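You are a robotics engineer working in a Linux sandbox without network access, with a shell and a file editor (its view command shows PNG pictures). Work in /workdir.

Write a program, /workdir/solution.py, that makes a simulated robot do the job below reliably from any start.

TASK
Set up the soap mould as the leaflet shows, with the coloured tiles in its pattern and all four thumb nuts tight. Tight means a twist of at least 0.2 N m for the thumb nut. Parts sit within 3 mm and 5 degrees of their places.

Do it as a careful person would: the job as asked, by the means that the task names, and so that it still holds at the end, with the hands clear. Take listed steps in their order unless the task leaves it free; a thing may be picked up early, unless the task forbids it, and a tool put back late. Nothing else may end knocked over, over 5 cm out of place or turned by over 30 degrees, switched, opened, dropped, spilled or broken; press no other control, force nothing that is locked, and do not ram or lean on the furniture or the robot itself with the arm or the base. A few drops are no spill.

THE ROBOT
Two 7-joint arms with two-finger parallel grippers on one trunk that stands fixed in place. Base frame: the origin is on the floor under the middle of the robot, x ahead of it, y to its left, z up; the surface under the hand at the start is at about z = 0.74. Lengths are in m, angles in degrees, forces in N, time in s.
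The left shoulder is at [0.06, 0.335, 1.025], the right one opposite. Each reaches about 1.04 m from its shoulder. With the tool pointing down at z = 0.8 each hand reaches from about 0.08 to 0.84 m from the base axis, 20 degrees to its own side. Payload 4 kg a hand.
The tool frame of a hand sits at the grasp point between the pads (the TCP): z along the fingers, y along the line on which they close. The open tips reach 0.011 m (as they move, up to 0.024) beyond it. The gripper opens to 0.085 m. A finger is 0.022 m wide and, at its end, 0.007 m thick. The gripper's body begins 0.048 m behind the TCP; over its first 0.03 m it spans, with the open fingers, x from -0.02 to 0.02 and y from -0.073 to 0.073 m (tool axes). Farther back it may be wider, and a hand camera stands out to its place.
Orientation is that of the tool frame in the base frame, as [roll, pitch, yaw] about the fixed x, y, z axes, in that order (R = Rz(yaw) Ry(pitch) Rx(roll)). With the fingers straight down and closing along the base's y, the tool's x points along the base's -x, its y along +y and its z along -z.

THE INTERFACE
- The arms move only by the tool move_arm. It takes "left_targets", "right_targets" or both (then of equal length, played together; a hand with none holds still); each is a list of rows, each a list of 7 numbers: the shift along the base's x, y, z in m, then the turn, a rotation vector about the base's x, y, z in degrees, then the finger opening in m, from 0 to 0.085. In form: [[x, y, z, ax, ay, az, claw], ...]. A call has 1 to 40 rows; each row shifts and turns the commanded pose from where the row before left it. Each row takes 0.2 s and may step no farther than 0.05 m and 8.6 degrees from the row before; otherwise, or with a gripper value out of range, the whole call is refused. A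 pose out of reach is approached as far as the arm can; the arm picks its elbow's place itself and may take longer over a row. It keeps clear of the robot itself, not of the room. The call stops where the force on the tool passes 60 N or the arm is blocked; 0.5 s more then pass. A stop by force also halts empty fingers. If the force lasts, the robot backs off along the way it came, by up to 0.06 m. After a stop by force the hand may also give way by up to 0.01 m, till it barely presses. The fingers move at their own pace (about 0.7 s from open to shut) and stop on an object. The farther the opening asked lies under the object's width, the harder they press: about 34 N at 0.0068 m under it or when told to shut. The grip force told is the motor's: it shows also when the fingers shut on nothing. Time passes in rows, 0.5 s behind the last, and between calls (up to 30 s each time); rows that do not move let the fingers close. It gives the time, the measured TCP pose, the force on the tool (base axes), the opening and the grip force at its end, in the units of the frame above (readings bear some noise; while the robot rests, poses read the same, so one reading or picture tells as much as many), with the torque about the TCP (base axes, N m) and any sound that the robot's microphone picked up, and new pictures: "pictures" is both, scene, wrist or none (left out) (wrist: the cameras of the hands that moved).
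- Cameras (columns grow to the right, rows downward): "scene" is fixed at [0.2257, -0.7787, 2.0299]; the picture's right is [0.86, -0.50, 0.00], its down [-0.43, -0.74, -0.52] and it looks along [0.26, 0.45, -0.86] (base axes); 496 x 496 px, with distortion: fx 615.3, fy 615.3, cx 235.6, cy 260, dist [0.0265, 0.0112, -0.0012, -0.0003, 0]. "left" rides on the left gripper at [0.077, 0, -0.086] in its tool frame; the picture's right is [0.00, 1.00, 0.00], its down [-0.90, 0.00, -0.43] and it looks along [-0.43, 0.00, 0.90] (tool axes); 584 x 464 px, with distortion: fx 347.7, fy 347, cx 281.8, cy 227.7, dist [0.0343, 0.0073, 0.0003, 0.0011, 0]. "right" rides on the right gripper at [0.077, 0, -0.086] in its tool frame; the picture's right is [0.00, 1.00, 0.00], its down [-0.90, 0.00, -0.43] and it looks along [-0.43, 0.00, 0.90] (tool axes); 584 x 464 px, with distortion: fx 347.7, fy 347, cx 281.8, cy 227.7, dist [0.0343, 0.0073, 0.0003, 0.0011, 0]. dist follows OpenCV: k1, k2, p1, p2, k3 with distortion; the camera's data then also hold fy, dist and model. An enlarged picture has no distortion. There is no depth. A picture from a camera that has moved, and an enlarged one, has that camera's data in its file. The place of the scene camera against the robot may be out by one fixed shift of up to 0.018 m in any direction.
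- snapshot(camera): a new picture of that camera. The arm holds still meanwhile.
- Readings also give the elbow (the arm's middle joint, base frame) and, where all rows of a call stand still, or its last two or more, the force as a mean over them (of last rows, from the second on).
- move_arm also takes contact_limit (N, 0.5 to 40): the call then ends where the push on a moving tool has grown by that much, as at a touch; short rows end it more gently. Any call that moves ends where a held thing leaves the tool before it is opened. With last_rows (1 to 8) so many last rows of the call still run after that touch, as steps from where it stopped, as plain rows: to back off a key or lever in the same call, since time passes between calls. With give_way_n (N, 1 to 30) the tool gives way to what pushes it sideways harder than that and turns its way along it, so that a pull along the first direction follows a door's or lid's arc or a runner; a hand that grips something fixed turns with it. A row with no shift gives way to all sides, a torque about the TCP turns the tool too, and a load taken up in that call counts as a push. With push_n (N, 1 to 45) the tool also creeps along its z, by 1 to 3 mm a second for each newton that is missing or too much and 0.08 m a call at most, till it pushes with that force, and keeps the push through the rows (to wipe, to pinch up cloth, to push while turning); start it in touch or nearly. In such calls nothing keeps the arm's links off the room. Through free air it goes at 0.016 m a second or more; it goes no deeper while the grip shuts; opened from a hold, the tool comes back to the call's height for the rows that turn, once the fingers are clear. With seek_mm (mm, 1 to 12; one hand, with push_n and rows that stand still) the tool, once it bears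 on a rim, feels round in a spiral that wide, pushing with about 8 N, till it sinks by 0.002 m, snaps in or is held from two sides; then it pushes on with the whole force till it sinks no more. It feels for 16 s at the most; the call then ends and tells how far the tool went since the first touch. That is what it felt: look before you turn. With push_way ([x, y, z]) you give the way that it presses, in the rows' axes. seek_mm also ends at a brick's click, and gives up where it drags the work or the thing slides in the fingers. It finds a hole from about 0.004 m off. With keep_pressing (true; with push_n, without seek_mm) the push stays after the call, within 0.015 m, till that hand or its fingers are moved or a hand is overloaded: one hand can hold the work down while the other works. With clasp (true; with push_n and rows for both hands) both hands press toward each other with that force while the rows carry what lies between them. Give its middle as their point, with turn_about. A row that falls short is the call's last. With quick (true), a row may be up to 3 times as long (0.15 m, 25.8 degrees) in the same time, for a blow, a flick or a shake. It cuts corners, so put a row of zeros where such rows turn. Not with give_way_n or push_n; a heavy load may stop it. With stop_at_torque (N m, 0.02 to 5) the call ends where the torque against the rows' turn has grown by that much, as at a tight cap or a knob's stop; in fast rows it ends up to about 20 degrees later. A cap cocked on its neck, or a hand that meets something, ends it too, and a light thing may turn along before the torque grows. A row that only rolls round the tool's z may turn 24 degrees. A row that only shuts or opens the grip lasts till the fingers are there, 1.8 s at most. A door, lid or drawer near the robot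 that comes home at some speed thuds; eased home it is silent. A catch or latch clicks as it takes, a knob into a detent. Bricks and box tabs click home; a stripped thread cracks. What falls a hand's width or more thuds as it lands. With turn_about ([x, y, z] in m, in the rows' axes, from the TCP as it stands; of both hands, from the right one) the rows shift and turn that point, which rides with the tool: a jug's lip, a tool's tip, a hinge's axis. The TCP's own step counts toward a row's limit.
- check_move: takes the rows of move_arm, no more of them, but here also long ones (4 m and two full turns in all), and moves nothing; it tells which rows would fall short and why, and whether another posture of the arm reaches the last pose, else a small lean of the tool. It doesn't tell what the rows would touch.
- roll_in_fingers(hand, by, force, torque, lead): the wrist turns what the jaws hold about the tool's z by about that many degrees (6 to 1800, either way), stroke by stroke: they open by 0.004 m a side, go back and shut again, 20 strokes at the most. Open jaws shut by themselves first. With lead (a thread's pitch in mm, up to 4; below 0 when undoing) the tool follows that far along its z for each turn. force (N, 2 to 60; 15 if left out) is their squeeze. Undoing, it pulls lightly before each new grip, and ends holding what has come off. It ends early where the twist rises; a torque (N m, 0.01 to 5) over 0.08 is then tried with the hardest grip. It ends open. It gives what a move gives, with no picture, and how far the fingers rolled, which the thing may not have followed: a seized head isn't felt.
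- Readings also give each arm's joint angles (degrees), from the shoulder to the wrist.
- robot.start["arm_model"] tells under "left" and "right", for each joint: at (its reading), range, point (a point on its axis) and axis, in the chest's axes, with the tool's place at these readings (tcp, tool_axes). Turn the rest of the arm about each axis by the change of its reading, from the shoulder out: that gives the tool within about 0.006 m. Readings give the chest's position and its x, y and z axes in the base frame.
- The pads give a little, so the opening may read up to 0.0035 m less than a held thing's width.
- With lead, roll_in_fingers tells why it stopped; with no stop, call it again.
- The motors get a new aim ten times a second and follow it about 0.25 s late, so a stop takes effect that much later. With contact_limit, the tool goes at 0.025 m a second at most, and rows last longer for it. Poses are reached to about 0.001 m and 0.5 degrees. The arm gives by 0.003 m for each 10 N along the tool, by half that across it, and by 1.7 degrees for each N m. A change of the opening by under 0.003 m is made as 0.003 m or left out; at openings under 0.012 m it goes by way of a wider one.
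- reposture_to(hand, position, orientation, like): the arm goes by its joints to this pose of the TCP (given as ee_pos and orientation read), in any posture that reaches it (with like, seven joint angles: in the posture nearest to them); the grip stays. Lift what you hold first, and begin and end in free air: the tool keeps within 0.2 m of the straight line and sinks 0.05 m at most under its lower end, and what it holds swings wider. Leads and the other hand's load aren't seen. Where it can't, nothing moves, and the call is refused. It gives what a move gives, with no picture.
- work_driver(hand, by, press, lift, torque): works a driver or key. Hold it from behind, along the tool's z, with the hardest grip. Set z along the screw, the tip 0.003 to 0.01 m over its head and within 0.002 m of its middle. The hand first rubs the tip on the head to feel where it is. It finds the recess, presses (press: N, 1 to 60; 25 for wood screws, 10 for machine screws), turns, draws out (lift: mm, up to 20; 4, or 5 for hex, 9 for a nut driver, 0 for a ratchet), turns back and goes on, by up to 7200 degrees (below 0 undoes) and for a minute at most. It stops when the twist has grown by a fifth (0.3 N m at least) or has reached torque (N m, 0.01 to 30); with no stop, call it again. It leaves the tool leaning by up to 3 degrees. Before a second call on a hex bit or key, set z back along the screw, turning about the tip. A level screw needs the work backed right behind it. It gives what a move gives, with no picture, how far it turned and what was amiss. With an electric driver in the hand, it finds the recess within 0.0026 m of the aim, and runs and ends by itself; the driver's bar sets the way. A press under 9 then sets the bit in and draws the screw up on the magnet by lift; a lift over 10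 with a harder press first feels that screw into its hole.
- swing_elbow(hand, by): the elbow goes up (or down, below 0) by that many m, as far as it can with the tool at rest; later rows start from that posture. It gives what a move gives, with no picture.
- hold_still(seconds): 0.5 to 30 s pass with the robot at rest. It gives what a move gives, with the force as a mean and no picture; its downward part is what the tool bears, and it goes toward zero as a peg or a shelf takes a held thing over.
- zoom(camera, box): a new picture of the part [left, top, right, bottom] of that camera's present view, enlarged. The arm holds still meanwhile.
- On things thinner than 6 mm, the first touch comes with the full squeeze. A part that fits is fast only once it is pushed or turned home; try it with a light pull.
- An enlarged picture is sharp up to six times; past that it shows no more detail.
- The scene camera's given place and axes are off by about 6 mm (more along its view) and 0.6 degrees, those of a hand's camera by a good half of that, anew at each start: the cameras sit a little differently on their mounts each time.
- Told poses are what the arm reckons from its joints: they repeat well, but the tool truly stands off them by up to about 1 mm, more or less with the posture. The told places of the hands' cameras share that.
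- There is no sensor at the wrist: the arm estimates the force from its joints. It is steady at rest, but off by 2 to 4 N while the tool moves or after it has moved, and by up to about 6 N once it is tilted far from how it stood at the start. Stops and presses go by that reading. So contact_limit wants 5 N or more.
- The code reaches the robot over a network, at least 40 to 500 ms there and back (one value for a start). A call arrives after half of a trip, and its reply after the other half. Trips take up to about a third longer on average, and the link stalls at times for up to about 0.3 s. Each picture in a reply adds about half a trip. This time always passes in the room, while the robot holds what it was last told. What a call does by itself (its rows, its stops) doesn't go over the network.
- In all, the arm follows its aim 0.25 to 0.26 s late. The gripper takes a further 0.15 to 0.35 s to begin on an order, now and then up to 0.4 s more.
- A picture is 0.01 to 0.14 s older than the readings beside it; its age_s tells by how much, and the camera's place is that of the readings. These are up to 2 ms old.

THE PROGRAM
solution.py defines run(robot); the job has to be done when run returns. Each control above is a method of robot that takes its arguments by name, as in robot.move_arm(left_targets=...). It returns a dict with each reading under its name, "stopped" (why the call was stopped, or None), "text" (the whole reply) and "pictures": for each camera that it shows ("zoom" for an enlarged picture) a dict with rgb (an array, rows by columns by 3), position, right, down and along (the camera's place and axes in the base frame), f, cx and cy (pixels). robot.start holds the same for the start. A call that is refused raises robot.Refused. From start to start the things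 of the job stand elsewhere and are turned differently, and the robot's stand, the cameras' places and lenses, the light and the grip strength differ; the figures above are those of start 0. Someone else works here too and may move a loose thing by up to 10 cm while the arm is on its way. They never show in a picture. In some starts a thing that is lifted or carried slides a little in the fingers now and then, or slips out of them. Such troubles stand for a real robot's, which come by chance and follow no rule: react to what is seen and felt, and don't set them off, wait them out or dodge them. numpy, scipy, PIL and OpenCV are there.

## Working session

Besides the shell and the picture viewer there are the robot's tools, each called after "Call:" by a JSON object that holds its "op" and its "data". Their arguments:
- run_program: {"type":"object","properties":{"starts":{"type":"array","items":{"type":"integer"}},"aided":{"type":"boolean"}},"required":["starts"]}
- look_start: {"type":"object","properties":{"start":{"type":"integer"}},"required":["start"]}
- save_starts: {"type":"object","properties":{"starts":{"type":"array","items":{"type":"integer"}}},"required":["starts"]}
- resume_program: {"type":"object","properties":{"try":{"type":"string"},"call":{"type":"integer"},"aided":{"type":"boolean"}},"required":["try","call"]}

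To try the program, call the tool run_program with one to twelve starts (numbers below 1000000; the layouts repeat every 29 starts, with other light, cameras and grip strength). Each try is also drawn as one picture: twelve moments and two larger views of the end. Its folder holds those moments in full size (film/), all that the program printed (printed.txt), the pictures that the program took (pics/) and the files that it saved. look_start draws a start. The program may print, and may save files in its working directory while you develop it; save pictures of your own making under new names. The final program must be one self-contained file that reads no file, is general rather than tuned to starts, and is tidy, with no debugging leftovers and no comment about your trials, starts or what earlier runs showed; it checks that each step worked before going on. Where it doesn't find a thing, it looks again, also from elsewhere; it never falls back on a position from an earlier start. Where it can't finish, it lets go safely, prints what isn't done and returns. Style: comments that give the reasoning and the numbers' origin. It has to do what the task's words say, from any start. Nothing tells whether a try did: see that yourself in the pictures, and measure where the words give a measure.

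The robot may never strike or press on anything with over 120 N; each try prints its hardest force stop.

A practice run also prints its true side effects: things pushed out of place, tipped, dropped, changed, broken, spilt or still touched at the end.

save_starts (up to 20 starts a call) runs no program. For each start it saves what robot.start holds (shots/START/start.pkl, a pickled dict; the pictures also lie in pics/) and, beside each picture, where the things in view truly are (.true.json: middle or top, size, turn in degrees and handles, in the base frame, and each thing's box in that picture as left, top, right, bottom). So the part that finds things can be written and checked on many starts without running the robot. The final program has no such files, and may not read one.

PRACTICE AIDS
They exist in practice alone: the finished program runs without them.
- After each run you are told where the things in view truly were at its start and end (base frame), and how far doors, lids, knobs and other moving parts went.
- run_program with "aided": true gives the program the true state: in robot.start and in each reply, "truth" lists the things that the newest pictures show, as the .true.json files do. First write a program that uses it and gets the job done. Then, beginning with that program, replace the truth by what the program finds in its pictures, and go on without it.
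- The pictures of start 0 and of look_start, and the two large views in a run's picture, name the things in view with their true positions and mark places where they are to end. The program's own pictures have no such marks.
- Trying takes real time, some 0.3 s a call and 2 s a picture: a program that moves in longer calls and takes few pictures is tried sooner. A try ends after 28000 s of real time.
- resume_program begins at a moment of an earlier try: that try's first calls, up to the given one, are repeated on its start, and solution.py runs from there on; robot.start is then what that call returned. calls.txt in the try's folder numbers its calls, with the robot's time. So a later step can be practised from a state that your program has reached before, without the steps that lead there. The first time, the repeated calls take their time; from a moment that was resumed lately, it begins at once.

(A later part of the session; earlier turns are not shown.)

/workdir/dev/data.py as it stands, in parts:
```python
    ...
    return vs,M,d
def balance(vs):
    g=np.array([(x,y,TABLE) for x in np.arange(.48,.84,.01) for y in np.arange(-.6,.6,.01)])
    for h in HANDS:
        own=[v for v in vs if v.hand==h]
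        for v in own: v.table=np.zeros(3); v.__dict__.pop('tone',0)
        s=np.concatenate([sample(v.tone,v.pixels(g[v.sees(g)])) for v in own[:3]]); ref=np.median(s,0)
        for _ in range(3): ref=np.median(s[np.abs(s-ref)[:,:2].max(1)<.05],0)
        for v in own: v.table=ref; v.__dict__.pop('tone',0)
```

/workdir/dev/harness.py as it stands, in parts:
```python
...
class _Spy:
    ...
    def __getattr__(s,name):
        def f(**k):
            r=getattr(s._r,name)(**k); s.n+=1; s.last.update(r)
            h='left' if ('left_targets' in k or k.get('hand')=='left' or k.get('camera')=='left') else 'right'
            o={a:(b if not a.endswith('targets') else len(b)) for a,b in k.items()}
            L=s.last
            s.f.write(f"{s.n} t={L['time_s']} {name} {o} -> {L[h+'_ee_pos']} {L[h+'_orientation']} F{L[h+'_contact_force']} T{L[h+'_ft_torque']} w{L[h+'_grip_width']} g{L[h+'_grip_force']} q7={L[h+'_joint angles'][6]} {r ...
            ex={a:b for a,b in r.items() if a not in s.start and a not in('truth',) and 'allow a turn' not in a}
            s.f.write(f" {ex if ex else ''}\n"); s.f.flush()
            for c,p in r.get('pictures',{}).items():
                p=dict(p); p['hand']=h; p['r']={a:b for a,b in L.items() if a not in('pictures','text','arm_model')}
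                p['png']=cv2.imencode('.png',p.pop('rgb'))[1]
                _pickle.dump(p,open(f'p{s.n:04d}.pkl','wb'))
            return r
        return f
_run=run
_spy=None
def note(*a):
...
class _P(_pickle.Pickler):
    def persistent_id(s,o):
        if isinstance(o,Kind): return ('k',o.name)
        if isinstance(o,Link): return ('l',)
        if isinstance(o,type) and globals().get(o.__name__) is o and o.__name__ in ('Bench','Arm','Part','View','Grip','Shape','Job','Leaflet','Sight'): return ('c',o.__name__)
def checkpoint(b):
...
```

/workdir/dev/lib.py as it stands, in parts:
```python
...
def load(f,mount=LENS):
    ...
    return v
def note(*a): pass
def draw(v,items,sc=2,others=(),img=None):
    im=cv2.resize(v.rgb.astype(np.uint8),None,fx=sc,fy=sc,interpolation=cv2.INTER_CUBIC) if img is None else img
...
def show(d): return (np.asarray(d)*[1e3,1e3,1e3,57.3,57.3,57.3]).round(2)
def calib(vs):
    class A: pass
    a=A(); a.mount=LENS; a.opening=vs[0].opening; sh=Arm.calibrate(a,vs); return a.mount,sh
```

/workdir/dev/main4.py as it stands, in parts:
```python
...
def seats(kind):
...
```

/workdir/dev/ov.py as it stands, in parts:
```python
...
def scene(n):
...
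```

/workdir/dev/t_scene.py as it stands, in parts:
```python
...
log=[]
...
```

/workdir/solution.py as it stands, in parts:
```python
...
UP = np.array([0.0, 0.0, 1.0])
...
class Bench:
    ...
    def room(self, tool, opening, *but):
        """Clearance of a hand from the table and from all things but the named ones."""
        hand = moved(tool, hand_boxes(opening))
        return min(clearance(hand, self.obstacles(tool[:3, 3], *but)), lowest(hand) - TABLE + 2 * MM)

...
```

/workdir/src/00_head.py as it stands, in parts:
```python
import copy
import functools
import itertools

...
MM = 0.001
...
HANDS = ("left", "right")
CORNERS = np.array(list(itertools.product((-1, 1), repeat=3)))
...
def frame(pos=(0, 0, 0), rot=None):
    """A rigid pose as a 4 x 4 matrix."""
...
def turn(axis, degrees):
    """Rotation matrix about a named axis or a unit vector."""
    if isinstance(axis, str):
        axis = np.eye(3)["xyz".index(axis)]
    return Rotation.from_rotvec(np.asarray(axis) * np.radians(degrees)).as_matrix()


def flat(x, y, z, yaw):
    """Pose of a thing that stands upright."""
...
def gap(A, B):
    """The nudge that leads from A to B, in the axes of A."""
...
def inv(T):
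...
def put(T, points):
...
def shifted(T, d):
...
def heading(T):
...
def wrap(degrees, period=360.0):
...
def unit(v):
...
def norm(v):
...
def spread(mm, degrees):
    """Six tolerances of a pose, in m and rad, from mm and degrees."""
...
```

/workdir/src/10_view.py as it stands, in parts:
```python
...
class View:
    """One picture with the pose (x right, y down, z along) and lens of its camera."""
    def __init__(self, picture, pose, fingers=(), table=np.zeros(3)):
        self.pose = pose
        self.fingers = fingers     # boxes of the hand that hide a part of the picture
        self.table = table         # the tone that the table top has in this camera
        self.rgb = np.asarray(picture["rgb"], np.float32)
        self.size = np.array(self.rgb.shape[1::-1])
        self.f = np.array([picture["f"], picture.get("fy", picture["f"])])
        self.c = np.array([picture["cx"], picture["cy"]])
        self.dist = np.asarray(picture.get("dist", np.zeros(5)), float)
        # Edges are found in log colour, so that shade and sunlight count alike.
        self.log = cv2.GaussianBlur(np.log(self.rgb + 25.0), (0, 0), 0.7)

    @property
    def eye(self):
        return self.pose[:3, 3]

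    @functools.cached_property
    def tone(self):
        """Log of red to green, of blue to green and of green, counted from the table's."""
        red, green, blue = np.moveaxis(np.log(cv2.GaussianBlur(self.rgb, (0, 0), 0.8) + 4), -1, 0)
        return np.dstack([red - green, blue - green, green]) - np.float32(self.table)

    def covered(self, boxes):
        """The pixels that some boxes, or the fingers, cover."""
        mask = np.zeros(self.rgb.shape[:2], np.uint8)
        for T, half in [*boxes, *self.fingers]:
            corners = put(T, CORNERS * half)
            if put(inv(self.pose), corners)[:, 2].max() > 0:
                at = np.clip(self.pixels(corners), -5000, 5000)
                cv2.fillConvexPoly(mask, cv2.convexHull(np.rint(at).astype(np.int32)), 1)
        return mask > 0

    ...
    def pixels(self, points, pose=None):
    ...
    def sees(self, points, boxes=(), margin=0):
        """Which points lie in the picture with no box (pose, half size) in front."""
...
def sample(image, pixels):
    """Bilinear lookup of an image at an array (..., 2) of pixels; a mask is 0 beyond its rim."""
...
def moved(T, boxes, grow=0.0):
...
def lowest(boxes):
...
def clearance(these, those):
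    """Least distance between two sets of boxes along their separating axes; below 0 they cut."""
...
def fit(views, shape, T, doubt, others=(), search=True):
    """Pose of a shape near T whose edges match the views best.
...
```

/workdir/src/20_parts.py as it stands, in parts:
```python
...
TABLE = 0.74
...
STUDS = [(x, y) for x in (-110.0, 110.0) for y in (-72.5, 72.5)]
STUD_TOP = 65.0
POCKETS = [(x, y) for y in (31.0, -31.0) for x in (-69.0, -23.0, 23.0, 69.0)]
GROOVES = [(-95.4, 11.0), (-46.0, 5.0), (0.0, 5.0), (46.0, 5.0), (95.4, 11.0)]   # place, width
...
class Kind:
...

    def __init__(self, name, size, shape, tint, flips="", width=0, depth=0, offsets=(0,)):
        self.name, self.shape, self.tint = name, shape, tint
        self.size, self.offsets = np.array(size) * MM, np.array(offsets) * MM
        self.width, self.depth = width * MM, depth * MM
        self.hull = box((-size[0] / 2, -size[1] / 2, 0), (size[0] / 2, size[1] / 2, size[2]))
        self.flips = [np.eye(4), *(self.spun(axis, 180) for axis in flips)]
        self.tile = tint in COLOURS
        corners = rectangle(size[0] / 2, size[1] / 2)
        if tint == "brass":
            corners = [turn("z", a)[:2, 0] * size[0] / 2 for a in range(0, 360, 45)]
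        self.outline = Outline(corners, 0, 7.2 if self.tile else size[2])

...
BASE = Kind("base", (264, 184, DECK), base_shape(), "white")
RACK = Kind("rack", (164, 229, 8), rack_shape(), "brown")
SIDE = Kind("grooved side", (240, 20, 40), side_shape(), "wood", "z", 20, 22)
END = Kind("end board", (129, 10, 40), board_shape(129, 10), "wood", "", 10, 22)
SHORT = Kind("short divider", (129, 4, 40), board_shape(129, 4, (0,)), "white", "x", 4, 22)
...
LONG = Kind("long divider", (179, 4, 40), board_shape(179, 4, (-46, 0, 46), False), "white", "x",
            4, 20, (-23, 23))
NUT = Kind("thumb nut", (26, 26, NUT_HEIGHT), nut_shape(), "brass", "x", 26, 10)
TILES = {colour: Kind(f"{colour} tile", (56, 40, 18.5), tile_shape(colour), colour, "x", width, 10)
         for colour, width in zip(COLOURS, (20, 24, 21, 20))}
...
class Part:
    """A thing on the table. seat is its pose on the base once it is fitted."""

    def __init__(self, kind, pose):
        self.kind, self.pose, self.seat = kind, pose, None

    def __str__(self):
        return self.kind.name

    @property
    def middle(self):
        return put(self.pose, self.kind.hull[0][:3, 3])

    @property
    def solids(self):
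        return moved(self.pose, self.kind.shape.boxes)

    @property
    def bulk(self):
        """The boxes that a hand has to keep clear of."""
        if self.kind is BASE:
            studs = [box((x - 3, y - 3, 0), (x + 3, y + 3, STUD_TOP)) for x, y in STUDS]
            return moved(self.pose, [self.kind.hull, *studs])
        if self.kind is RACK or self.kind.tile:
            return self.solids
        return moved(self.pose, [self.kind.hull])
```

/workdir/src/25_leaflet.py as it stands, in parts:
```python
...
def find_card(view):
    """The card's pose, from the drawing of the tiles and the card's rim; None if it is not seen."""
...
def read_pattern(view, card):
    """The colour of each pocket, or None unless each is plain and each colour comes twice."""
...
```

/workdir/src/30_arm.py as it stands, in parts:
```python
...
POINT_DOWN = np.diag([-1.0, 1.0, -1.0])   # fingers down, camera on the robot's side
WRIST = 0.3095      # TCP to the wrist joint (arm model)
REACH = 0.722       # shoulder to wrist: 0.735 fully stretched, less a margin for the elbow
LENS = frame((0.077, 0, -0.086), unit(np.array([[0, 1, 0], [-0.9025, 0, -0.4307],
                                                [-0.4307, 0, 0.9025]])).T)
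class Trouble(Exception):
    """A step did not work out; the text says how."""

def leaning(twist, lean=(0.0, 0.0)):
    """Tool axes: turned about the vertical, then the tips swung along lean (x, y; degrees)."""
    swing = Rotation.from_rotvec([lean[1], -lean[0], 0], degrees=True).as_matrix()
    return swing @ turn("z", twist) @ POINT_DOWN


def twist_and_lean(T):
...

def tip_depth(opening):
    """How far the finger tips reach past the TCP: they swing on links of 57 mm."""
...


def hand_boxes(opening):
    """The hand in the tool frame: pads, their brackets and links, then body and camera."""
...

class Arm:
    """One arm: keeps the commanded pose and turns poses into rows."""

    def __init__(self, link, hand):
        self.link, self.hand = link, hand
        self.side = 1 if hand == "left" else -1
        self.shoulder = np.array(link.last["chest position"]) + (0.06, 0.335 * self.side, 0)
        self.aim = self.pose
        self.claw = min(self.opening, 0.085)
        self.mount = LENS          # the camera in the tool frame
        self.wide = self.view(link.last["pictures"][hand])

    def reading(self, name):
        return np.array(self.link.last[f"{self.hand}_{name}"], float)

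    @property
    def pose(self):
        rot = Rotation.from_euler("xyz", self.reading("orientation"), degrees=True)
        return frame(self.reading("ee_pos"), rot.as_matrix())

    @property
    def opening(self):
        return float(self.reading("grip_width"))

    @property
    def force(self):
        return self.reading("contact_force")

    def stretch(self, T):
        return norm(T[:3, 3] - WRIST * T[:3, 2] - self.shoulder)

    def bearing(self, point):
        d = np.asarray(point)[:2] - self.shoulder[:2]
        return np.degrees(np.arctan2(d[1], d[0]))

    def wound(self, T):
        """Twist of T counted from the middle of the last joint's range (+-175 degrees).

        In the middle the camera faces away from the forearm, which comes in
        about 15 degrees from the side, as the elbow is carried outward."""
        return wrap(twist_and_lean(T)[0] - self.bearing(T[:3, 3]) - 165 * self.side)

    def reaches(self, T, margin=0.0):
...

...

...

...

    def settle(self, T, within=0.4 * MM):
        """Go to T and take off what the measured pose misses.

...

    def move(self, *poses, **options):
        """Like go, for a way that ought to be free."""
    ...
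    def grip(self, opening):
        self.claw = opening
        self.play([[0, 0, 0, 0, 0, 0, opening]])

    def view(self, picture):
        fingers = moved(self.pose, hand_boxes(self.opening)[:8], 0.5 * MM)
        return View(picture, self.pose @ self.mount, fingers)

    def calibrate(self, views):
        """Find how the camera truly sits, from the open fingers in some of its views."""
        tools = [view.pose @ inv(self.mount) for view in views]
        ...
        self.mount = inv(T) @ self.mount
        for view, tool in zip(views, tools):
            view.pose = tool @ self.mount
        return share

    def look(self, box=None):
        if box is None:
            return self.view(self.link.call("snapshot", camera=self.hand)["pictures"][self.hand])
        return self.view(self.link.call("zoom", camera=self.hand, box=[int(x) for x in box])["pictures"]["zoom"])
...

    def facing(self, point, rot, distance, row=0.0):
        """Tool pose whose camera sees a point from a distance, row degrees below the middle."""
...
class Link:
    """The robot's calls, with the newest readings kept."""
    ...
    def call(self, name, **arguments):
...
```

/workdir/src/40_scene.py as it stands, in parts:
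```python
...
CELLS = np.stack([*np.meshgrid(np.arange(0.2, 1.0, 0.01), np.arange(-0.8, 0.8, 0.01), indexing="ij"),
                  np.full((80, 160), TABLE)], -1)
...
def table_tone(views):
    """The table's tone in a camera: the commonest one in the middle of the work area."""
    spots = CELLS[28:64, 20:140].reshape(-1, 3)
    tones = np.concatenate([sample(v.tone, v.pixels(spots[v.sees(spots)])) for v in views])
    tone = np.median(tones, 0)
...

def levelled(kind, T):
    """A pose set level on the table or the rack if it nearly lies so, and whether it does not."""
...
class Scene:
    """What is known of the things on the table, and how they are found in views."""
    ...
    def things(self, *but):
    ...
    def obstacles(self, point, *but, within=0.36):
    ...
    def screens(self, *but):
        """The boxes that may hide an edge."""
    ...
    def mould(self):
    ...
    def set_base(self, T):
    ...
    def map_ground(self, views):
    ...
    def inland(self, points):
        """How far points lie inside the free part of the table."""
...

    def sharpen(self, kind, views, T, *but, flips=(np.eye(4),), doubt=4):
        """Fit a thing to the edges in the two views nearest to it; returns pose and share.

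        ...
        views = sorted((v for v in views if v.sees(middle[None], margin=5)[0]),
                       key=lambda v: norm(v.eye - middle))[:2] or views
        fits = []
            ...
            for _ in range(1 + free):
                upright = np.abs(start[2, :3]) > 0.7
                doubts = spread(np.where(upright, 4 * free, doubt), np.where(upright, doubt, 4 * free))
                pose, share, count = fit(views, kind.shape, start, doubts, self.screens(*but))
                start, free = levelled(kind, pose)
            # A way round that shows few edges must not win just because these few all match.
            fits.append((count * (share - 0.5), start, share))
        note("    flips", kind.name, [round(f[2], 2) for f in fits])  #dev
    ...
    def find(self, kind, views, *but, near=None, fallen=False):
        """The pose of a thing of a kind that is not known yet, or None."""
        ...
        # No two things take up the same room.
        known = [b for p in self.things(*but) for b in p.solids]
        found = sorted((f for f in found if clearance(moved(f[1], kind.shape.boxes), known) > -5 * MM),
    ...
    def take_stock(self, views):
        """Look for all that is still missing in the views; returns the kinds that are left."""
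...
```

```bash
cd /workdir/dev; cat > t_q7.py <<'EOF'
from lib import *
R=[]
for f in glob.glob('/workdir/runs/019_start4[1-6]/p*.pkl')+glob.glob('/workdir/runs/00[5-9]*/p*.pkl'):
    p=pickle.load(open(f,'rb'))
    if 'r' not in p: continue
    r=p['r']; h=p['hand']; s=1 if h=='left' else -1
    if h+'_elbow' not in r: continue
    T=frame(r[h+'_ee_pos'],Rotation.from_euler('xyz',r[h+'_orientation'],degrees=True).as_matrix())
    S=np.array(r['chest position'])+(.06,.335*s,0); W=T[:3,3]-WRIST*T[:3,2]; E=np.array(r[h+'_elbow'])
    d=norm(W-S); u=(W-S)/d; up=unit(UP-u*u[2]); out=s*np.cross(up,u)
    psi=np.degrees(np.arctan2((E-S)@out,(E-S)@up))
    def q7(E):
        f=T[:3,:3].T@(W-E); return np.degrees(np.arctan2(f[1],f[0]))
    a=(d*d+.4208**2-.3143**2)/(2*d); rad=np.sqrt(max(.4208**2-a*a,0))
    Em=lambda k:S+a*u+rad*(np.cos(np.radians(k))*up+np.sin(np.radians(k))*out)
    R.append((s,psi,r[h+'_joint angles'][6],q7(E),q7(Em(30)),norm(twist_and_lean(T)[1]),d,wrap(twist_and_lean(T)[0]-np.degrees(np.arctan2(*(T[:2,3]-S[:2])[::-1]))-165*s)))
R=np.array(R)
for s in (1,-1):
    X=R[R[:,0]==s]; print(s,len(X),'psi',np.percentile(X[:,1],[2,25,50,75,98]).round())
    for c,name in ((3,'true elbow'),(4,'model'),(7,'old')):
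        for sg in (1,-1):
            e=wrap(X[:,2]-sg*X[:,c])
            if np.std(e)<30: print('  ',name,sg,np.percentile(e,[0,2,50,98,100]).round())
EOF
python t_q7.py
```

```text
1 304 psi [-18.   0.  13.  23.  39.]
   true elbow -1 [1. 1. 1. 2. 4.]
   model -1 [-9. -3. 11. 44. 58.]
   old -1 [-29. -17.  11.  27.  39.]
-1 237 psi [-21.  -1.  15.  28.  48.]
   true elbow 1 [ 1.  1.  1.  3. 23.]
   model 1 [-15.  -8.   8.  78. 108.]
   old 1 [-28. -21.  11.  43.  65.]
```

```bash
cd /workdir; sed -i 's/known = \[b for p in self.things(\*but) for b in p.solids\]/known = [b for p in self.things(self.rack, *but) for b in p.solids]/' src/40_scene.py
cd dev; (OMP_NUM_THREADS=1 python t_scene.py $(seq 29 40) > /tmp/a.txt 2>&1 & OMP_NUM_THREADS=1 python t_scene.py $(seq 41 52) > /tmp/b.txt 2>&1; wait); cat /tmp/a.txt /tmp/b.txt | sed 's/np.float64//g' | sed -E 's/ \(\(0[^]]*\]//' | grep "end b"
cat main3.py; cut -c1-330 ../runs/018_start0/calls.log | tail -14
```

```text
32 5s [] ('grooved side', (0.62), 0.98) end board:err9
33 4s [] ('thumb nut', (0.7), 0.88) end board:free z25 [-0.08 -0.04  1.  ]
35 4s [] ('pink tile', (0.8), 0.86) end board:err10
36 4s [] ('end board', (0.71), 1.0)
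37 5s [] ('rack', (0.61), 0.92) end board:err4 end board:free z24 [-0.01 -0.03  1.  ]
39 4s [] ('rack', (0.75), 0.85) end board:err5 end board:free z28 [-0.08  0.09  0.99]
40 5s [] ('thumb nut', (0.67), 0.96) end board:free z27 [-0.09 -0.03  1.  ]
42 4s ['end board'] ('end board', 0, 0)
43 4s [] ('yellow tile', (0.84), 0.91) end board:free z24 [-0.08 -0.09  0.99]
49 5s [] ('grooved side', (0.62), 0.95) end board:err9
51 5s [] ('rack', (0.69), 0.95) end board:free z23 [-0.08  0.01  1.  ]

def S(d): return np.round(np.asarray(d)*[1e3,1e3,1e3,57.3,57.3,57.3],2)
def run(robot):
    b=restore(robot,'/workdir/runs/016_start0/state0004.pkl')
    L,arm=b.arms
    yaw=lambda: float(arm.reading('orientation')[2])
    def sweep(deg,n,claw,tq):
        y=yaw(); st=arm.play([[0,0,0,0,0,-deg,claw]]*n,stop_at_torque=tq)
        return (tq,bool(st),round(wrap(y-yaw()),1),round(float(-arm.reading('ft_torque')[2]),2))
    def grip(c): arm.play([[0,0,0,0,0,0,c]])
    for tq in (.08,.12,.16): note('free',sweep(4,10,.038,tq),sweep(-4,10,.038,tq))
    for tq in (.3,.4,.5,.6,.75):
        grip(0); r=sweep(3,12,0,tq); grip(.036); note('tighten',r); arm.play([[0,0,0,0,0,r[2]/3,.036]]*3)
    for tq in (.2,.3,.4,.5):
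        grip(0); r=sweep(-2,12,0,tq); grip(.036); note('undo',r); arm.play([[0,0,0,0,0,r[2]/3,.036]]*3)
    for tq in (.2,.3,.4,.5,.6):
        grip(0); r=sweep(3,14,0,tq); grip(.036); note('tighten',r); arm.play([[0,0,0,0,0,r[2]/3,.036]]*3)
53 t=684.8 move_arm {'right_targets': 1} -> [0.459, -0.058, 0.8306] [-179.5, 0.2, -72.1] F[0.8, 0.1, -0.1] T[0.01, 0.22, 0.09] w0.0356 g0.0 q7=-90.8  {'left_mean force': [1.23, 0.23, -0.27], 'right_mean force': [0.7, 0.09, -0.03]}
   # tighten (0.4, False, 41.8, -0.23)
54 t=686.1 move_arm {'right_targets': 3} -> [0.4594, -0.0582, 0.831] [-179.7, 0.1, -30.0] F[0.6, -1.0, -0.7] T[0.12, 0.27, -0.08] w0.0356 g0.1 q7=-56.9  
55 t=687.7 move_arm {'right_targets': 1} -> [0.4593, -0.0583, 0.8311] [-179.3, 0.1, -30.2] F[0.5, -0.4, 0.3] T[0.1, 0.19, 0.18] w0.0257 g33.9 q7=-56.8  {'left_mean force': [1.22, 0.23, -0.28], 'right_mean force': [0.8, 0.05, 0.24]}
56 t=689.1 move_arm {'right_targets': 14, 'stop_at_torque': 0.5} -> [0.4603, -0.0578, 0.8336] [-179.4, -0.1, -36.9] F[-0.9, -0.7, 0.8] T[0.15, 0.07, 0.12] w0.0 g27.2 q7=-62.5 stopped in row 3 (right hand): the held thing left the tool; the commanded pose is now the measured one {'stopped in row 3 (right hand)': 'the held thing l
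57 t=690.6 move_arm {'right_targets': 1} -> [0.4602, -0.0578, 0.8335] [-179.4, -0.1, -36.9] F[-0.4, -0.8, -1.9] T[0.19, 0.06, 0.12] w0.036 g0.1 q7=-62.5  {'left_mean force': [1.09, 0.59, -0.6], 'right_mean force': [-0.54, -0.74, -0.83]}
   # tighten (0.5, True, 6.7, -0.12)
58 t=692.0 move_arm {'right_targets': 3} -> [0.4601, -0.0579, 0.8334] [-179.5, -0.1, -30.1] F[0.2, 0.0, 0.1] T[0.05, 0.13, 0.03] w0.036 g0.1 q7=-57.0  
59 t=693.5 move_arm {'right_targets': 1} -> [0.4601, -0.0578, 0.8336] [-179.4, 0.0, -30.2] F[-0.6, 0.2, 0.7] T[0.04, 0.04, 0.02] w0.0 g27.3 q7=-57.0  {'left_mean force': [1.07, 0.59, -0.59], 'right_mean force': [-0.27, 0.01, 0.37]}
60 t=697.0 move_arm {'right_targets': 14, 'stop_at_torque': 0.6} -> [0.4603, -0.0577, 0.8338] [-179.3, 0.1, -72.2] F[0.5, 0.4, -1.7] T[-0.03, 0.14, 0.14] w0.0 g27.5 q7=-91.1  
61 t=698.3 move_arm {'right_targets': 1} -> [0.4603, -0.0577, 0.8337] [-179.3, 0.1, -72.1] F[-0.2, -0.3, -1.4] T[0.07, 0.1, 0.13] w0.036 g0.0 q7=-91.1  {'left_mean force': [1.08, 0.56, -0.59], 'right_mean force': [0.03, 0.0, -1.37]}
   # tighten (0.6, False, 42.0, -0.14)
62 t=699.6 move_arm {'right_targets': 3} -> [0.4606, -0.0578, 0.8337] [-179.5, 0.0, -29.9] F[-2.2, -0.6, 0.4] T[0.07, -0.14, 0.06] w0.036 g0.0 q7=-56.9  
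   # real time 159.38
```

```bash
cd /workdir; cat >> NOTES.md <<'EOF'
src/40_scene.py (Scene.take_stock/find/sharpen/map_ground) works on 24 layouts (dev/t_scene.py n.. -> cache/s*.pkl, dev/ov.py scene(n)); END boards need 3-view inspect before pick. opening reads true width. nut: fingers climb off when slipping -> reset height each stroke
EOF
python - <<'EOF'
s=open('src/30_arm.py').read()
a=s.index("def leaning("); b=s.index("def tip_depth")
s=s[:a]+'''class Gone(Trouble):
    """A part has slipped out of the fingers."""


def leaning(twist, lean=(0.0, 0.0)):
    """Tool axes: turned about the vertical, then the tips swung along lean (x, y; degrees)."""
    return turn(unit(np.array([lean[1], -lean[0], 0.0])), norm(lean)) @ turn("z", twist) @ POINT_DOWN


def twist_and_lean(T):
    z = T[:3, 2]
    lean = unit(z[:2]) * np.degrees(np.arccos(np.clip(-z[2], -1, 1)))
    return heading(POINT_DOWN @ leaning(0, lean).T @ T[:3, :3] @ POINT_DOWN), lean


'''+s[b:]
a=s.index("class Arm:"); b=s.index("    def settle(")
s=s[:a]+'''class Arm:
    """One arm: keeps the commanded pose (aim) and turns poses into rows."""

    def __init__(self, link, hand):
        self.link, self.hand = link, hand
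        self.side = 1 if hand == "left" else -1
        self.shoulder = np.array(link.last["chest position"]) + (0.06, 0.335 * self.side, 0)
        self.aim = self.pose
        self.claw = min(self.opening, WIDE_OPEN)
        self.mount = LENS                   # the camera in the tool frame
        self.table = np.zeros(3)            # the table's tone in this camera
        self.part = self.held = None        # what the hand holds, and its pose in the tool frame

    def reading(self, name):
        return np.array(self.link.last[f"{self.hand}_{name}"], float)

    @property
    def pose(self):
        rot = Rotation.from_euler("xyz", self.reading("orientation"), degrees=True)
        return frame(self.reading("ee_pos"), rot.as_matrix())

    @property
    def opening(self):
        return float(self.reading("grip_width"))

    @property
    def load(self):
        """The boxes of what the hand holds, in the tool frame."""
        return [] if self.part is None else moved(self.held, [self.part.kind.hull])

    @property
    def wound_now(self):
        return -self.side * self.reading("joint angles")[6]

    def stretch(self, T):
        return norm(T[:3, 3] - WRIST * T[:3, 2] - self.shoulder)

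    def wound(self, T):
        """About how far T winds the last joint from the middle of its range (+-175 degrees).

        In the middle the camera faces the way that the forearm points. The arm
        carries its elbow up, and some 10 degrees outward."""
        line = T[:3, 3] - WRIST * T[:3, 2] - self.shoulder
        d, ahead = norm(line), unit(line)
        above = turn(ahead, -10 * self.side) @ unit(UP - ahead * ahead[2])
        far = (d ** 2 + UPPER_ARM ** 2 - FOREARM ** 2) / (2 * d)
        forearm = (d - far) * ahead - np.sqrt(max(UPPER_ARM ** 2 - far ** 2, 0)) * above
        twist, lean = twist_and_lean(T)
        # A share of the arm's own bearing keeps this steady where the wrist is straight.
        x, y, _ = POINT_DOWN @ leaning(0, lean).T @ unit(forearm) + 0.3 * ahead
        return wrap(twist - np.degrees(np.arctan2(y, x)) - 180)

    def reaches(self, T):
        return 0.25 < self.stretch(T) < REACH and abs(self.wound(T)) < 140

    def path(self, goals, step=0.045):
        """Tool poses, one for each row, through some goals; the wrist turns as its joint allows."""
        poses, start, wound = [], self.aim, self.wound_now
        for goal in goals:
            (t0, l0), (t1, l1) = twist_and_lean(start), twist_and_lean(goal)
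            shift, spin = goal[:3, 3] - start[:3, 3], wrap(t1 - t0)
            if abs(spin) > 12 or norm(shift[:2]) > 0.05:
                need = self.wound(goal) - wound
                spin, wound = need + wrap(spin - need), wound + need
            n = int(max(1, np.ceil(norm(shift) / step), np.ceil((abs(spin) + norm(l1 - l0)) / 8)))
            # A lean that is the same within the hand at both ends turns with it: the load stays level.
            swept = spin * (norm(turn("z", spin)[:2, :2] @ l0 - l1) < 6)
            l1 = turn("z", -swept)[:2, :2] @ l1
            for k in np.arange(1, n + 1) / n:
                lean = turn("z", k * swept)[:2, :2] @ (l0 + k * (l1 - l0))
                poses.append(frame(start[:3, 3] + k * shift, leaning(t0 + k * spin, lean)))
            start = goal
        return poses

    def play(self, rows, **options):
        """Run rows; returns why the arm was stopped, or None."""
        for i in range(0, len(rows), 40):
            some = [[float(x) for x in row] for row in rows[i:i + 40]]
            stopped = self.link.call("move_arm", **{f"{self.hand}_targets": some}, **options)["stopped"]
            if stopped:
                self.aim = self.pose
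                break
        # The thinnest part is 4 mm thick.
        if self.part is not None and self.claw == 0 and (self.opening < 2 * MM or "left the" in str(stopped)):
            part, self.part = self.part, None
            part.pose, part.state = self.pose @ self.held, "fallen"
            raise Gone(f"the {part} slipped out of the {self.hand} hand")
        return stopped

    def go(self, *goals, claw=None, step=0.045, rest=0, **options):
        """Move through poses; returns why the arm was stopped, or None."""
        self.claw = self.claw if claw is None else claw
        rows = []
        for to in self.path(goals, step):
            spin = Rotation.from_matrix(to[:3, :3] @ self.aim[:3, :3].T).as_rotvec(degrees=True)
            rows.append([*(to[:3, 3] - self.aim[:3, 3]), *spin, self.claw])
            self.aim = to
        return self.play(rows + [[0, 0, 0, 0, 0, 0, self.claw]] * rest, **options)

'''+s[b:]
s=s.replace('''        self.claw = opening
        self.play([[0, 0, 0, 0, 0, 0, opening]])
''','''        self.move(claw=opening, rest=1)
''')
s=s.replace("return View(picture, self.pose @ self.mount, fingers)","return View(picture, self.pose @ self.mount, fingers, self.table)")
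a=s.index("    def look("); b=s.index("    def facing")
s=s[:a]+'''    def look(self):
        return self.view(self.link.call("snapshot", camera=self.hand)["pictures"][self.hand])

'''+s[b:]
s=s.replace('''        for view, tool in zip(views, tools):
            view.pose = tool @ self.mount
        return share
''','''        for view, tool in zip(views, tools):
            view.pose = tool @ self.mount
        self.table = table_tone(views)
        for view in views:
            view.table = self.table
        note("calibrate", share, S(gap(LENS, self.mount)), self.table)  #dev
''').replace('"""Find how the camera truly sits, from the open fingers in some of its views."""','"""Find how the camera truly sits, from the open fingers in its views, and its colour cast."""')
s=s.replace("REACH = 0.722 ","UPPER_ARM, FOREARM = 0.4208, 0.3143\nWIDE_OPEN = 0.085\nREACH = 0.722 ")
open('src/30_arm.py','w').write(s)

s=open('src/00_head.py').read()
s=s.replace('''    return Rotation.from_rotvec(np.asarray(axis) * np.radians(degrees)).as_matrix()
''','''    return cv2.Rodrigues(np.asarray(axis, float) * np.radians(degrees))[0]
''')
open('src/00_head.py','w').write(s)

s=open('src/10_view.py').read()
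a=s.index("    @functools.cached_property"); b=s.index("    def covered")
s=s[:a]+'''    @property
    def tone(self):
        """Log of red to green, of blue to green and of green, counted from the table's."""
        return self.own_tone - np.float32(self.table)

'''+s[b:]
s=s.replace('''0, 0), 0.7)
''','''0, 0), 0.7)
        red, green, blue = np.moveaxis(np.log(cv2.GaussianBlur(self.rgb, (0, 0), 0.8) + 4), -1, 0)
        self.own_tone = np.dstack([red - green, blue - green, green])
''',1)
open('src/10_view.py','w').write(s)
s=open('src/00_head.py').read().replace("import functools\n","")
open('src/00_head.py','w').write(s)
s=open('src/40_scene.py').read().replace("sample(v.tone, v.pixels(spots[v.sees(spots)]))","sample(v.own_tone, v.pixels(spots[v.sees(spots)]))")
open('src/40_scene.py','w').write(s)

s=open('src/20_parts.py').read()
s=s.replace('''    """A thing on the table. seat is its pose on the base once it is fitted."""

    def __init__(self, kind, pose):
        self.kind, self.pose, self.seat = kind, pose, None
''','''    """A thing on the table. seat is its pose on the base once it is fitted.

    state: "seen" from afar, "known" from close by, "moved" or "fallen" if it has to be found again."""

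    def __init__(self, kind, pose):
        self.kind, self.pose, self.seat, self.state = kind, pose, None, "seen"
''').replace('''    @property
    def solids(self):''','''    @property
    def upright(self):
        return self.pose[2, 2] > 0.7

    @property
    def solids(self):''')
s=s.replace("width=0, depth=0, offsets=(0,)):","width=0, depth=0, offsets=(0, -23, 23)):").replace('"brass", "x", 26, 10)','"brass", "x", 26, 10, (0,))').replace('colour, "x", width, 10)','colour, "x", width, 10, (0,))')
open('src/20_parts.py','w').write(s)

s=open('dev/data.py').read(); a=s.index("def balance")
s=s[:a]+'''def balance(vs):
    for h in HANDS:
        own=[v for v in vs if v.hand==h]; t=table_tone(own[:3])
        for v in own: v.table=t
'''
open('dev/data.py','w').write(s)
s=open('dev/lib.py').read()
s=s.replace("def note(*a): pass","def note(*a): pass\ndef S(d): return show(d)").replace("sh=Arm.calibrate(a,vs); return a.mount,sh","Arm.calibrate(a,vs); return a.mount,0")
open('dev/lib.py','w').write(s)
s=open('dev/harness.py').read()
s=s.replace("_run=run\n","def S(d): return np.round(np.asarray(d)*[1e3,1e3,1e3,57.3,57.3,57.3],2)\n_run=run\n").replace("'Bench','Arm','Part','View','Grip','Shape','Job','Leaflet','Sight'","'Scene','Planner','Arm','Part','View','Grip','Shape','Job','Slot','Hands'")
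open('dev/harness.py','w').write(s)
EOF
cat > src/50_plan.py <<'EOF'


# ---------------------------------------------------------------- planning

CRUISE = TABLE + 0.095      # hand and load travel above this: studs reach 0.065, and a load may sag
PLAY = 7 * MM               # between each open finger and the part that it goes for
LEANS = (0, 12, -12, 24, -24, 36, -36, 48, -48, 60, -60)    # a leaning tool reaches farther


class Grip:
    """A way to hold a part. up (to the hand) and across (the closing line) are in its frame."""

    def __init__(self, kind, up, across, offset, lean):
        height, depth = np.abs(up) @ kind.size, 22 * MM
        round_ = kind is NUT and abs(across[2]) < 0.5
        self.width = kind.width if round_ else np.abs(across) @ kind.size
        # From the top, across the thickness or the boss: the hold in which a part is fitted.
        self.proper = up[2] > 0.5 and (round_ or abs(across[1]) > 0.5)
        if self.proper:
            self.width, depth = kind.width, kind.depth
        rot = turn(across, lean) @ np.c_[np.cross(up, across), across, -up]
        # A leaning pad reaches down with a corner, so its middle stays higher and goes on farther.
        slant = np.radians(abs(lean))
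        tips = (kind.hull[0][:3, 3] + (offset, 0, 0)
                + up * (height / 2 - min(depth, height - 0.8 * MM) + 10 * MM * np.sin(slant))
                + unit(rot[:, 2] - up * (rot[:, 2] @ up)) * 8 * MM * np.sin(2 * slant) * (lean != 0))
        self.tool = frame(tips - rot[:, 2] * tip_depth(self.width), rot)
        self.load = moved(inv(self.tool), [kind.hull])
        self.lean = abs(lean)
        self.cost = self.lean + 400 * abs(offset) + 30 * (up[2] > 0.5 and not self.proper)


def grips(kind, up=UP):
    """All ways to take a part of which the side nearest to up (own frame) lies on top."""
    k = np.abs(up).argmax()
    up = np.eye(3)[k] * np.sign(up[k])
    lines = [s * e for e in np.eye(3) for s in (1, -1) if e @ up == 0 and e @ kind.size < 0.06]
    if kind is NUT and k == 2:
        lines = [turn("z", angle)[0] for angle in range(0, 360, 30)]
    return sorted((Grip(kind, up, *way) for way in itertools.product(lines, kind.offsets, LEANS)),
                  key=lambda grip: grip.cost)


def raised(tool, load=()):
    """A tool pose lifted as far as it takes to clear all parts."""
    return shifted(tool, UP * max(0.0, CRUISE - lowest(moved(tool, [*hand_boxes(0.03), *load]))))


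def trail(T, point, shift, drag):
    """Poses of the base as it is pulled by a point of it: it swings in behind like a trailer.

    drag: the radius at which its friction acts."""
    poses, n = [T], int(np.ceil(norm(shift) / 0.02))
    for _ in range(n):
        p = put(T, point)
        arm, step = (p - T[:3, 3]) * (1, 1, 0), shift / n
        angle = np.degrees(np.cross(arm, step)[2] / (arm @ arm + drag ** 2))
        T = flat(*(p + step), angle) @ frame(-p) @ T
        poses.append(T)
    return poses


class Planner(Scene):
    """Chooses arms, grips and places; it moves nothing."""

    def __init__(self, arms):
        super().__init__()
        self.arms = arms

    def room(self, tool, opening, *but):
        """Clearance of a hand from the table and from all things but the named ones."""
        hand = moved(tool, hand_boxes(opening))
        return min(clearance(hand, self.obstacles(tool[:3, 3], *but)), lowest(hand) - TABLE + 3 * MM)

    def effort(self, arm, tool, opening, load, *but):
        """How awkward a pose is for a hand that comes to it from above; infinite if it cannot."""
        over = raised(tool, load)
        if not (arm.reaches(tool) and arm.reaches(over)):
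            return np.inf
        room = self.room(tool, opening, *but)
        if room < 1.5 * MM or clearance(moved(over, hand_boxes(opening)), self.card) < 10 * MM:
            return np.inf
        return abs(arm.wound(tool)) / 30 - min(room, 8 * MM) / MM + 10 * arm.stretch(tool)

    def taking(self, arm, part, grip, pose=None):
        tool = (part.pose if pose is None else pose) @ grip.tool
        return self.effort(arm, tool, grip.width + 2 * PLAY, grip.load, part)

    def fitting(self, arm, part, grip, slot):
        """The effort to fit a part with a grip, and the seat for it."""
        # A nut is turned in the hold in which it is set on, so the tool has to stand upright.
        if not grip.proper or grip.lean > (0 if slot.kind is NUT else 36):
            return np.inf, None
        return min(((self.effort(arm, self.base.pose @ seat @ grip.tool, grip.width + 10 * MM, grip.load, part), seat)
                    for seat in slot.seats), key=lambda way: way[0])

    def fitting_grips(self, part, slot):
        """The ways (cost, arm, grip) in which a part can be set into a slot."""
        ways = [(grip.cost + self.fitting(arm, part, grip, slot)[0], arm, grip)
                for grip in grips(part.kind) for arm in self.arms]
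        return sorted((way for way in ways if way[0] < np.inf), key=lambda way: way[0])

    def best_pick(self, part, ways, pose=None):
        """The best of some ways (cost, arm, grip) once the taking is counted in, or None."""
        best = (np.inf,)
        for cost, arm, grip in ways:
            # No taking has an effort below -8.
            if cost - 8 < best[0]:
                best = min(best, (cost + self.taking(arm, part, grip, pose), arm, grip), key=lambda way: way[0])
        return best if best[0] < np.inf else None

    def meeting(self, kind, giver, grip):
        """Where a part that is held the wrong way up passes to the other hand: (pose, grip) or None."""
        taker = self.arms[giver is self.arms[0]]
        hold = moved(grip.tool, hand_boxes(grip.width + 8 * MM))
        for second in grips(kind):
            if not second.proper or second.lean or clearance(
                    hold, moved(second.tool, hand_boxes(second.width + 2 * PLAY))) < 1.5 * MM:
                continue
            # The hands come from their own sides, both leaning alike.
            a, b = grip.tool[:3, 2], second.tool[:3, 2]
            sideways = unit(b - a) * giver.side
            for down in [unit(a + b)] if a @ b > -0.9 else [turn(a, k) @ grip.tool[:3, 0] for k in range(0, 360, 45)]:
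                pose = frame(MEETING, np.array([np.cross(down, sideways), sideways, -down])) @ inv(kind.hull[0])
                if all(arm.reaches(pose @ g.tool) and abs(arm.wound(pose @ g.tool)) < 110
                       for arm, g in ((giver, grip), (taker, second))):
                    return pose, second
        return None

    def passing_grips(self, part):
        """The ways (cost, arm, grip) to take a part that is not upright and hand it over."""
        return [(grip.cost, arm, grip) for grip in grips(part.kind, part.pose[2, :3]) for arm in self.arms
                if grip.lean <= 24 and self.meeting(part.kind, arm, grip)]

    def spot(self, arm, part, grip, ways, keep_free=()):
        """A free place where a hand can set a part down, so that one of the ways takes it again.

        With no ways, or none that works, any free place is given. The part keeps its top side."""
        up = -grip.tool[:3, 2] if not grip.proper else UP
        k = np.abs(part.pose[2, :3]).argmax() if not grip.proper else 2
        up = np.eye(3)[k] * np.sign(part.pose[2, k] if not grip.proper else 1)
        level = Rotation.align_vectors([UP], [up])[0].as_matrix()
        centre, half = part.kind.hull
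        taken = [*keep_free, *(b for p in self.things(part) for b in moved(p.pose, [p.kind.hull]))]
        spots = CELLS[::2, ::2].reshape(-1, 3)
        free = np.min([self.inland(spots), *(np.hypot(*np.maximum(np.abs(put(inv(T), spots)) - size, 0)[:, :2].T)
                                             for T, size in taken)], 0)
        spots = spots[free > 0.04]
        # Best are places in front of the robot, near the hand's own side, with room round them.
        spots = spots[np.argsort(np.hypot(*(spots[:, :2] - (0.48, 0.12 * arm.side)).T)
                                 - 2 * np.minimum(free[free > 0.04], 0.07))]
        fallback = None
        for point, yaw in itertools.product(spots[:300], range(0, 360, 30)):
            pose = frame(point + UP * half[k], turn("z", yaw) @ level) @ inv(centre)
            hull = moved(pose, [part.kind.hull])
            if (arm.stretch(pose @ grip.tool) < REACH
                    and self.inland(put(hull[0][0], CORNERS * half)).min() > 0.03
                    and clearance(hull, taken) > 0.015 and self.taking(arm, part, grip, pose) < np.inf):
                if not ways or self.best_pick(part, ways, pose):
                    return pose, True
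                fallback = pose if fallback is None else fallback
        return fallback, False

    def shortfall(self, base):
        """By how much an upright hand that turns a nut lacks reach or room, at the worst stud."""
        lacks = []
        for x, y in STUDS:
            tools = [frame(put(base, np.array([x, y, 105]) * MM), leaning(twist)) for twist in range(0, 360, 45)]
            lacks.append(min(arm.stretch(tools[0]) for arm in self.arms) - (REACH - 0.012))
            if max(lacks) < 0:
                low = [b for tool in tools for b in moved(shifted(tool, -0.02 * UP), hand_boxes(0.04)[-1:])]
                lacks.append(0.02 - clearance(low, self.card))
        return max(lacks)

    def best_pull(self):
        """How to pull the base within reach: (arm, stud, tool pose, shift, swept boxes, parts in the way)."""
        base, found = self.base.pose, []
        fixed = [*self.card, *self.rack.solids[:1]]
        least = min(5 * MM, clearance(moved(base, [BASE.hull]), fixed) - MM)
        loose = [p for p in self.parts if p.seat is None]
        for (x, y), angle in itertools.product(STUDS, range(120, 241, 15)):
            stud, way = np.array([x, y, STUD_TOP - 8.5]) * MM, turn("z", angle)[:, 0]
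            for length in np.arange(0.03, 0.2, 0.015):
                # The friction radius lies between that of an even load and that of the corners.
                trails = [trail(base, stud, way * length, drag) for drag in (0.08, 0.16)]
                lack = max(self.shortfall(poses[-1]) for poses in trails)
                if lack < 0:
                    break
            swept = [b for poses in trails for T in poses[1:] for b in moved(T, [BASE.hull])]
            if lack > 0 or clearance(swept, fixed) < least or min(
                    self.inland(put(T, CORNERS * half)).min() for T, half in swept) < 0.01:
                continue
            in_way = [p for p in loose if clearance(swept, moved(p.pose, [p.kind.hull])) < 5 * MM]
            for arm, twist in itertools.product(self.arms, (angle - 90, angle + 90)):
                # The pads close along the pull, so that they push the stud and need no friction.
                tool = frame(put(base, stud) + UP * tip_depth(0.006), leaning(twist))
                cost = sum(self.effort(arm, shifted(tool, way * k), 0.022, (), *self.things()) for k in (0, length))
                found.append((cost / 100 + len(in_way) / 10 + length, arm, stud, tool, way * length, swept, in_way))
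        best = min(found, key=lambda pull: pull[0], default=(np.inf,))
        return best[1:] if best[0] < np.inf else None

    def viewpoints(self, point, distance, count):
        """An arm, and poses from which its camera sees a point from well apart."""
        arm = self.arms[int(point[1] < 0)]
        outward = unit((point - arm.shoulder)[:2])
        poses = [arm.facing(point, leaning(twist, outward * lean), distance, -5)
                 for lean in (0, 20, 40) for twist in range(0, 360, 30)]
        poses = [T for T in map(raised, poses) if arm.reaches(T) and self.room(T, WIDE_OPEN) > 0.015]
        chosen = sorted(poses, key=lambda T: norm((T @ LENS)[:2, 3] - point[:2]))[:1]
        while 0 < len(chosen) < count:
            # Apart counts up to a half of the distance: beyond that a steeper view is better.
            chosen.append(max(poses, key=lambda T: min(
                distance * 0.6, *(norm((T @ LENS - C @ LENS)[:3, 3]) for C in chosen)) + 0.2 * (T @ LENS)[2, 3]))
        return arm, sorted(chosen, key=arm.wound)
EOF
sed -i 's/^LEANS = .*/&\nMEETING = np.array([0.46, 0.0, 0.98])       # free air in front of the robot, where the hands meet/' src/50_plan.py
cat > src/60_job.py <<'EOF'


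# ---------------------------------------------------------------- handling

class Hands(Planner):
    """Looking, taking and setting down."""

    def __init__(self, robot):
        link = Link(robot)
        super().__init__([Arm(link, hand) for hand in HANDS])

    def route(self, arm, goal):
        """Poses that lead up, over all parts, round the leaflet and down to a goal."""
        start, end = raised(arm.aim, arm.load), raised(goal, arm.load)
        for back in (0.0, 0.08, 0.16, 0.24):
            poses = [start, shifted(start, (-back, 0, 0)), shifted(end, (-back, 0, 0)), end]
            path = arm.path(poses)
            # A hand that swings from one lean to another may dip on the way.
            body = [b for T in path for b in moved(T, [*hand_boxes(0.05), *arm.load])]
            dip = max(0.0, CRUISE - 0.012 - lowest(body))
            if clearance(body, self.card) > 6 * MM:
                break
        ends = [shifted(T, UP * dip) for T in poses[1:3]]
        poses = [start, *ends, end, goal]
        return [T for T, before in zip(poses, [arm.aim, *poses]) if not np.allclose(T, before)]

    def travel(self, arm, goal, claw=None, alone=True):
        if alone:
            self.park(self.arms[arm is self.arms[0]])
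        # In free air the measured pose is the true commanded one; the reckoned one drifts.
        arm.aim = arm.pose
        arm.move(*self.route(arm, goal), claw=claw, rest=2)
        miss = gap(goal, arm.pose)
        if norm(miss[:3]) > 0.01 or norm(miss[3:]) > np.radians(5):
            raise Trouble(f"the {arm.hand} arm did not get to its goal")

    def park(self, arm):
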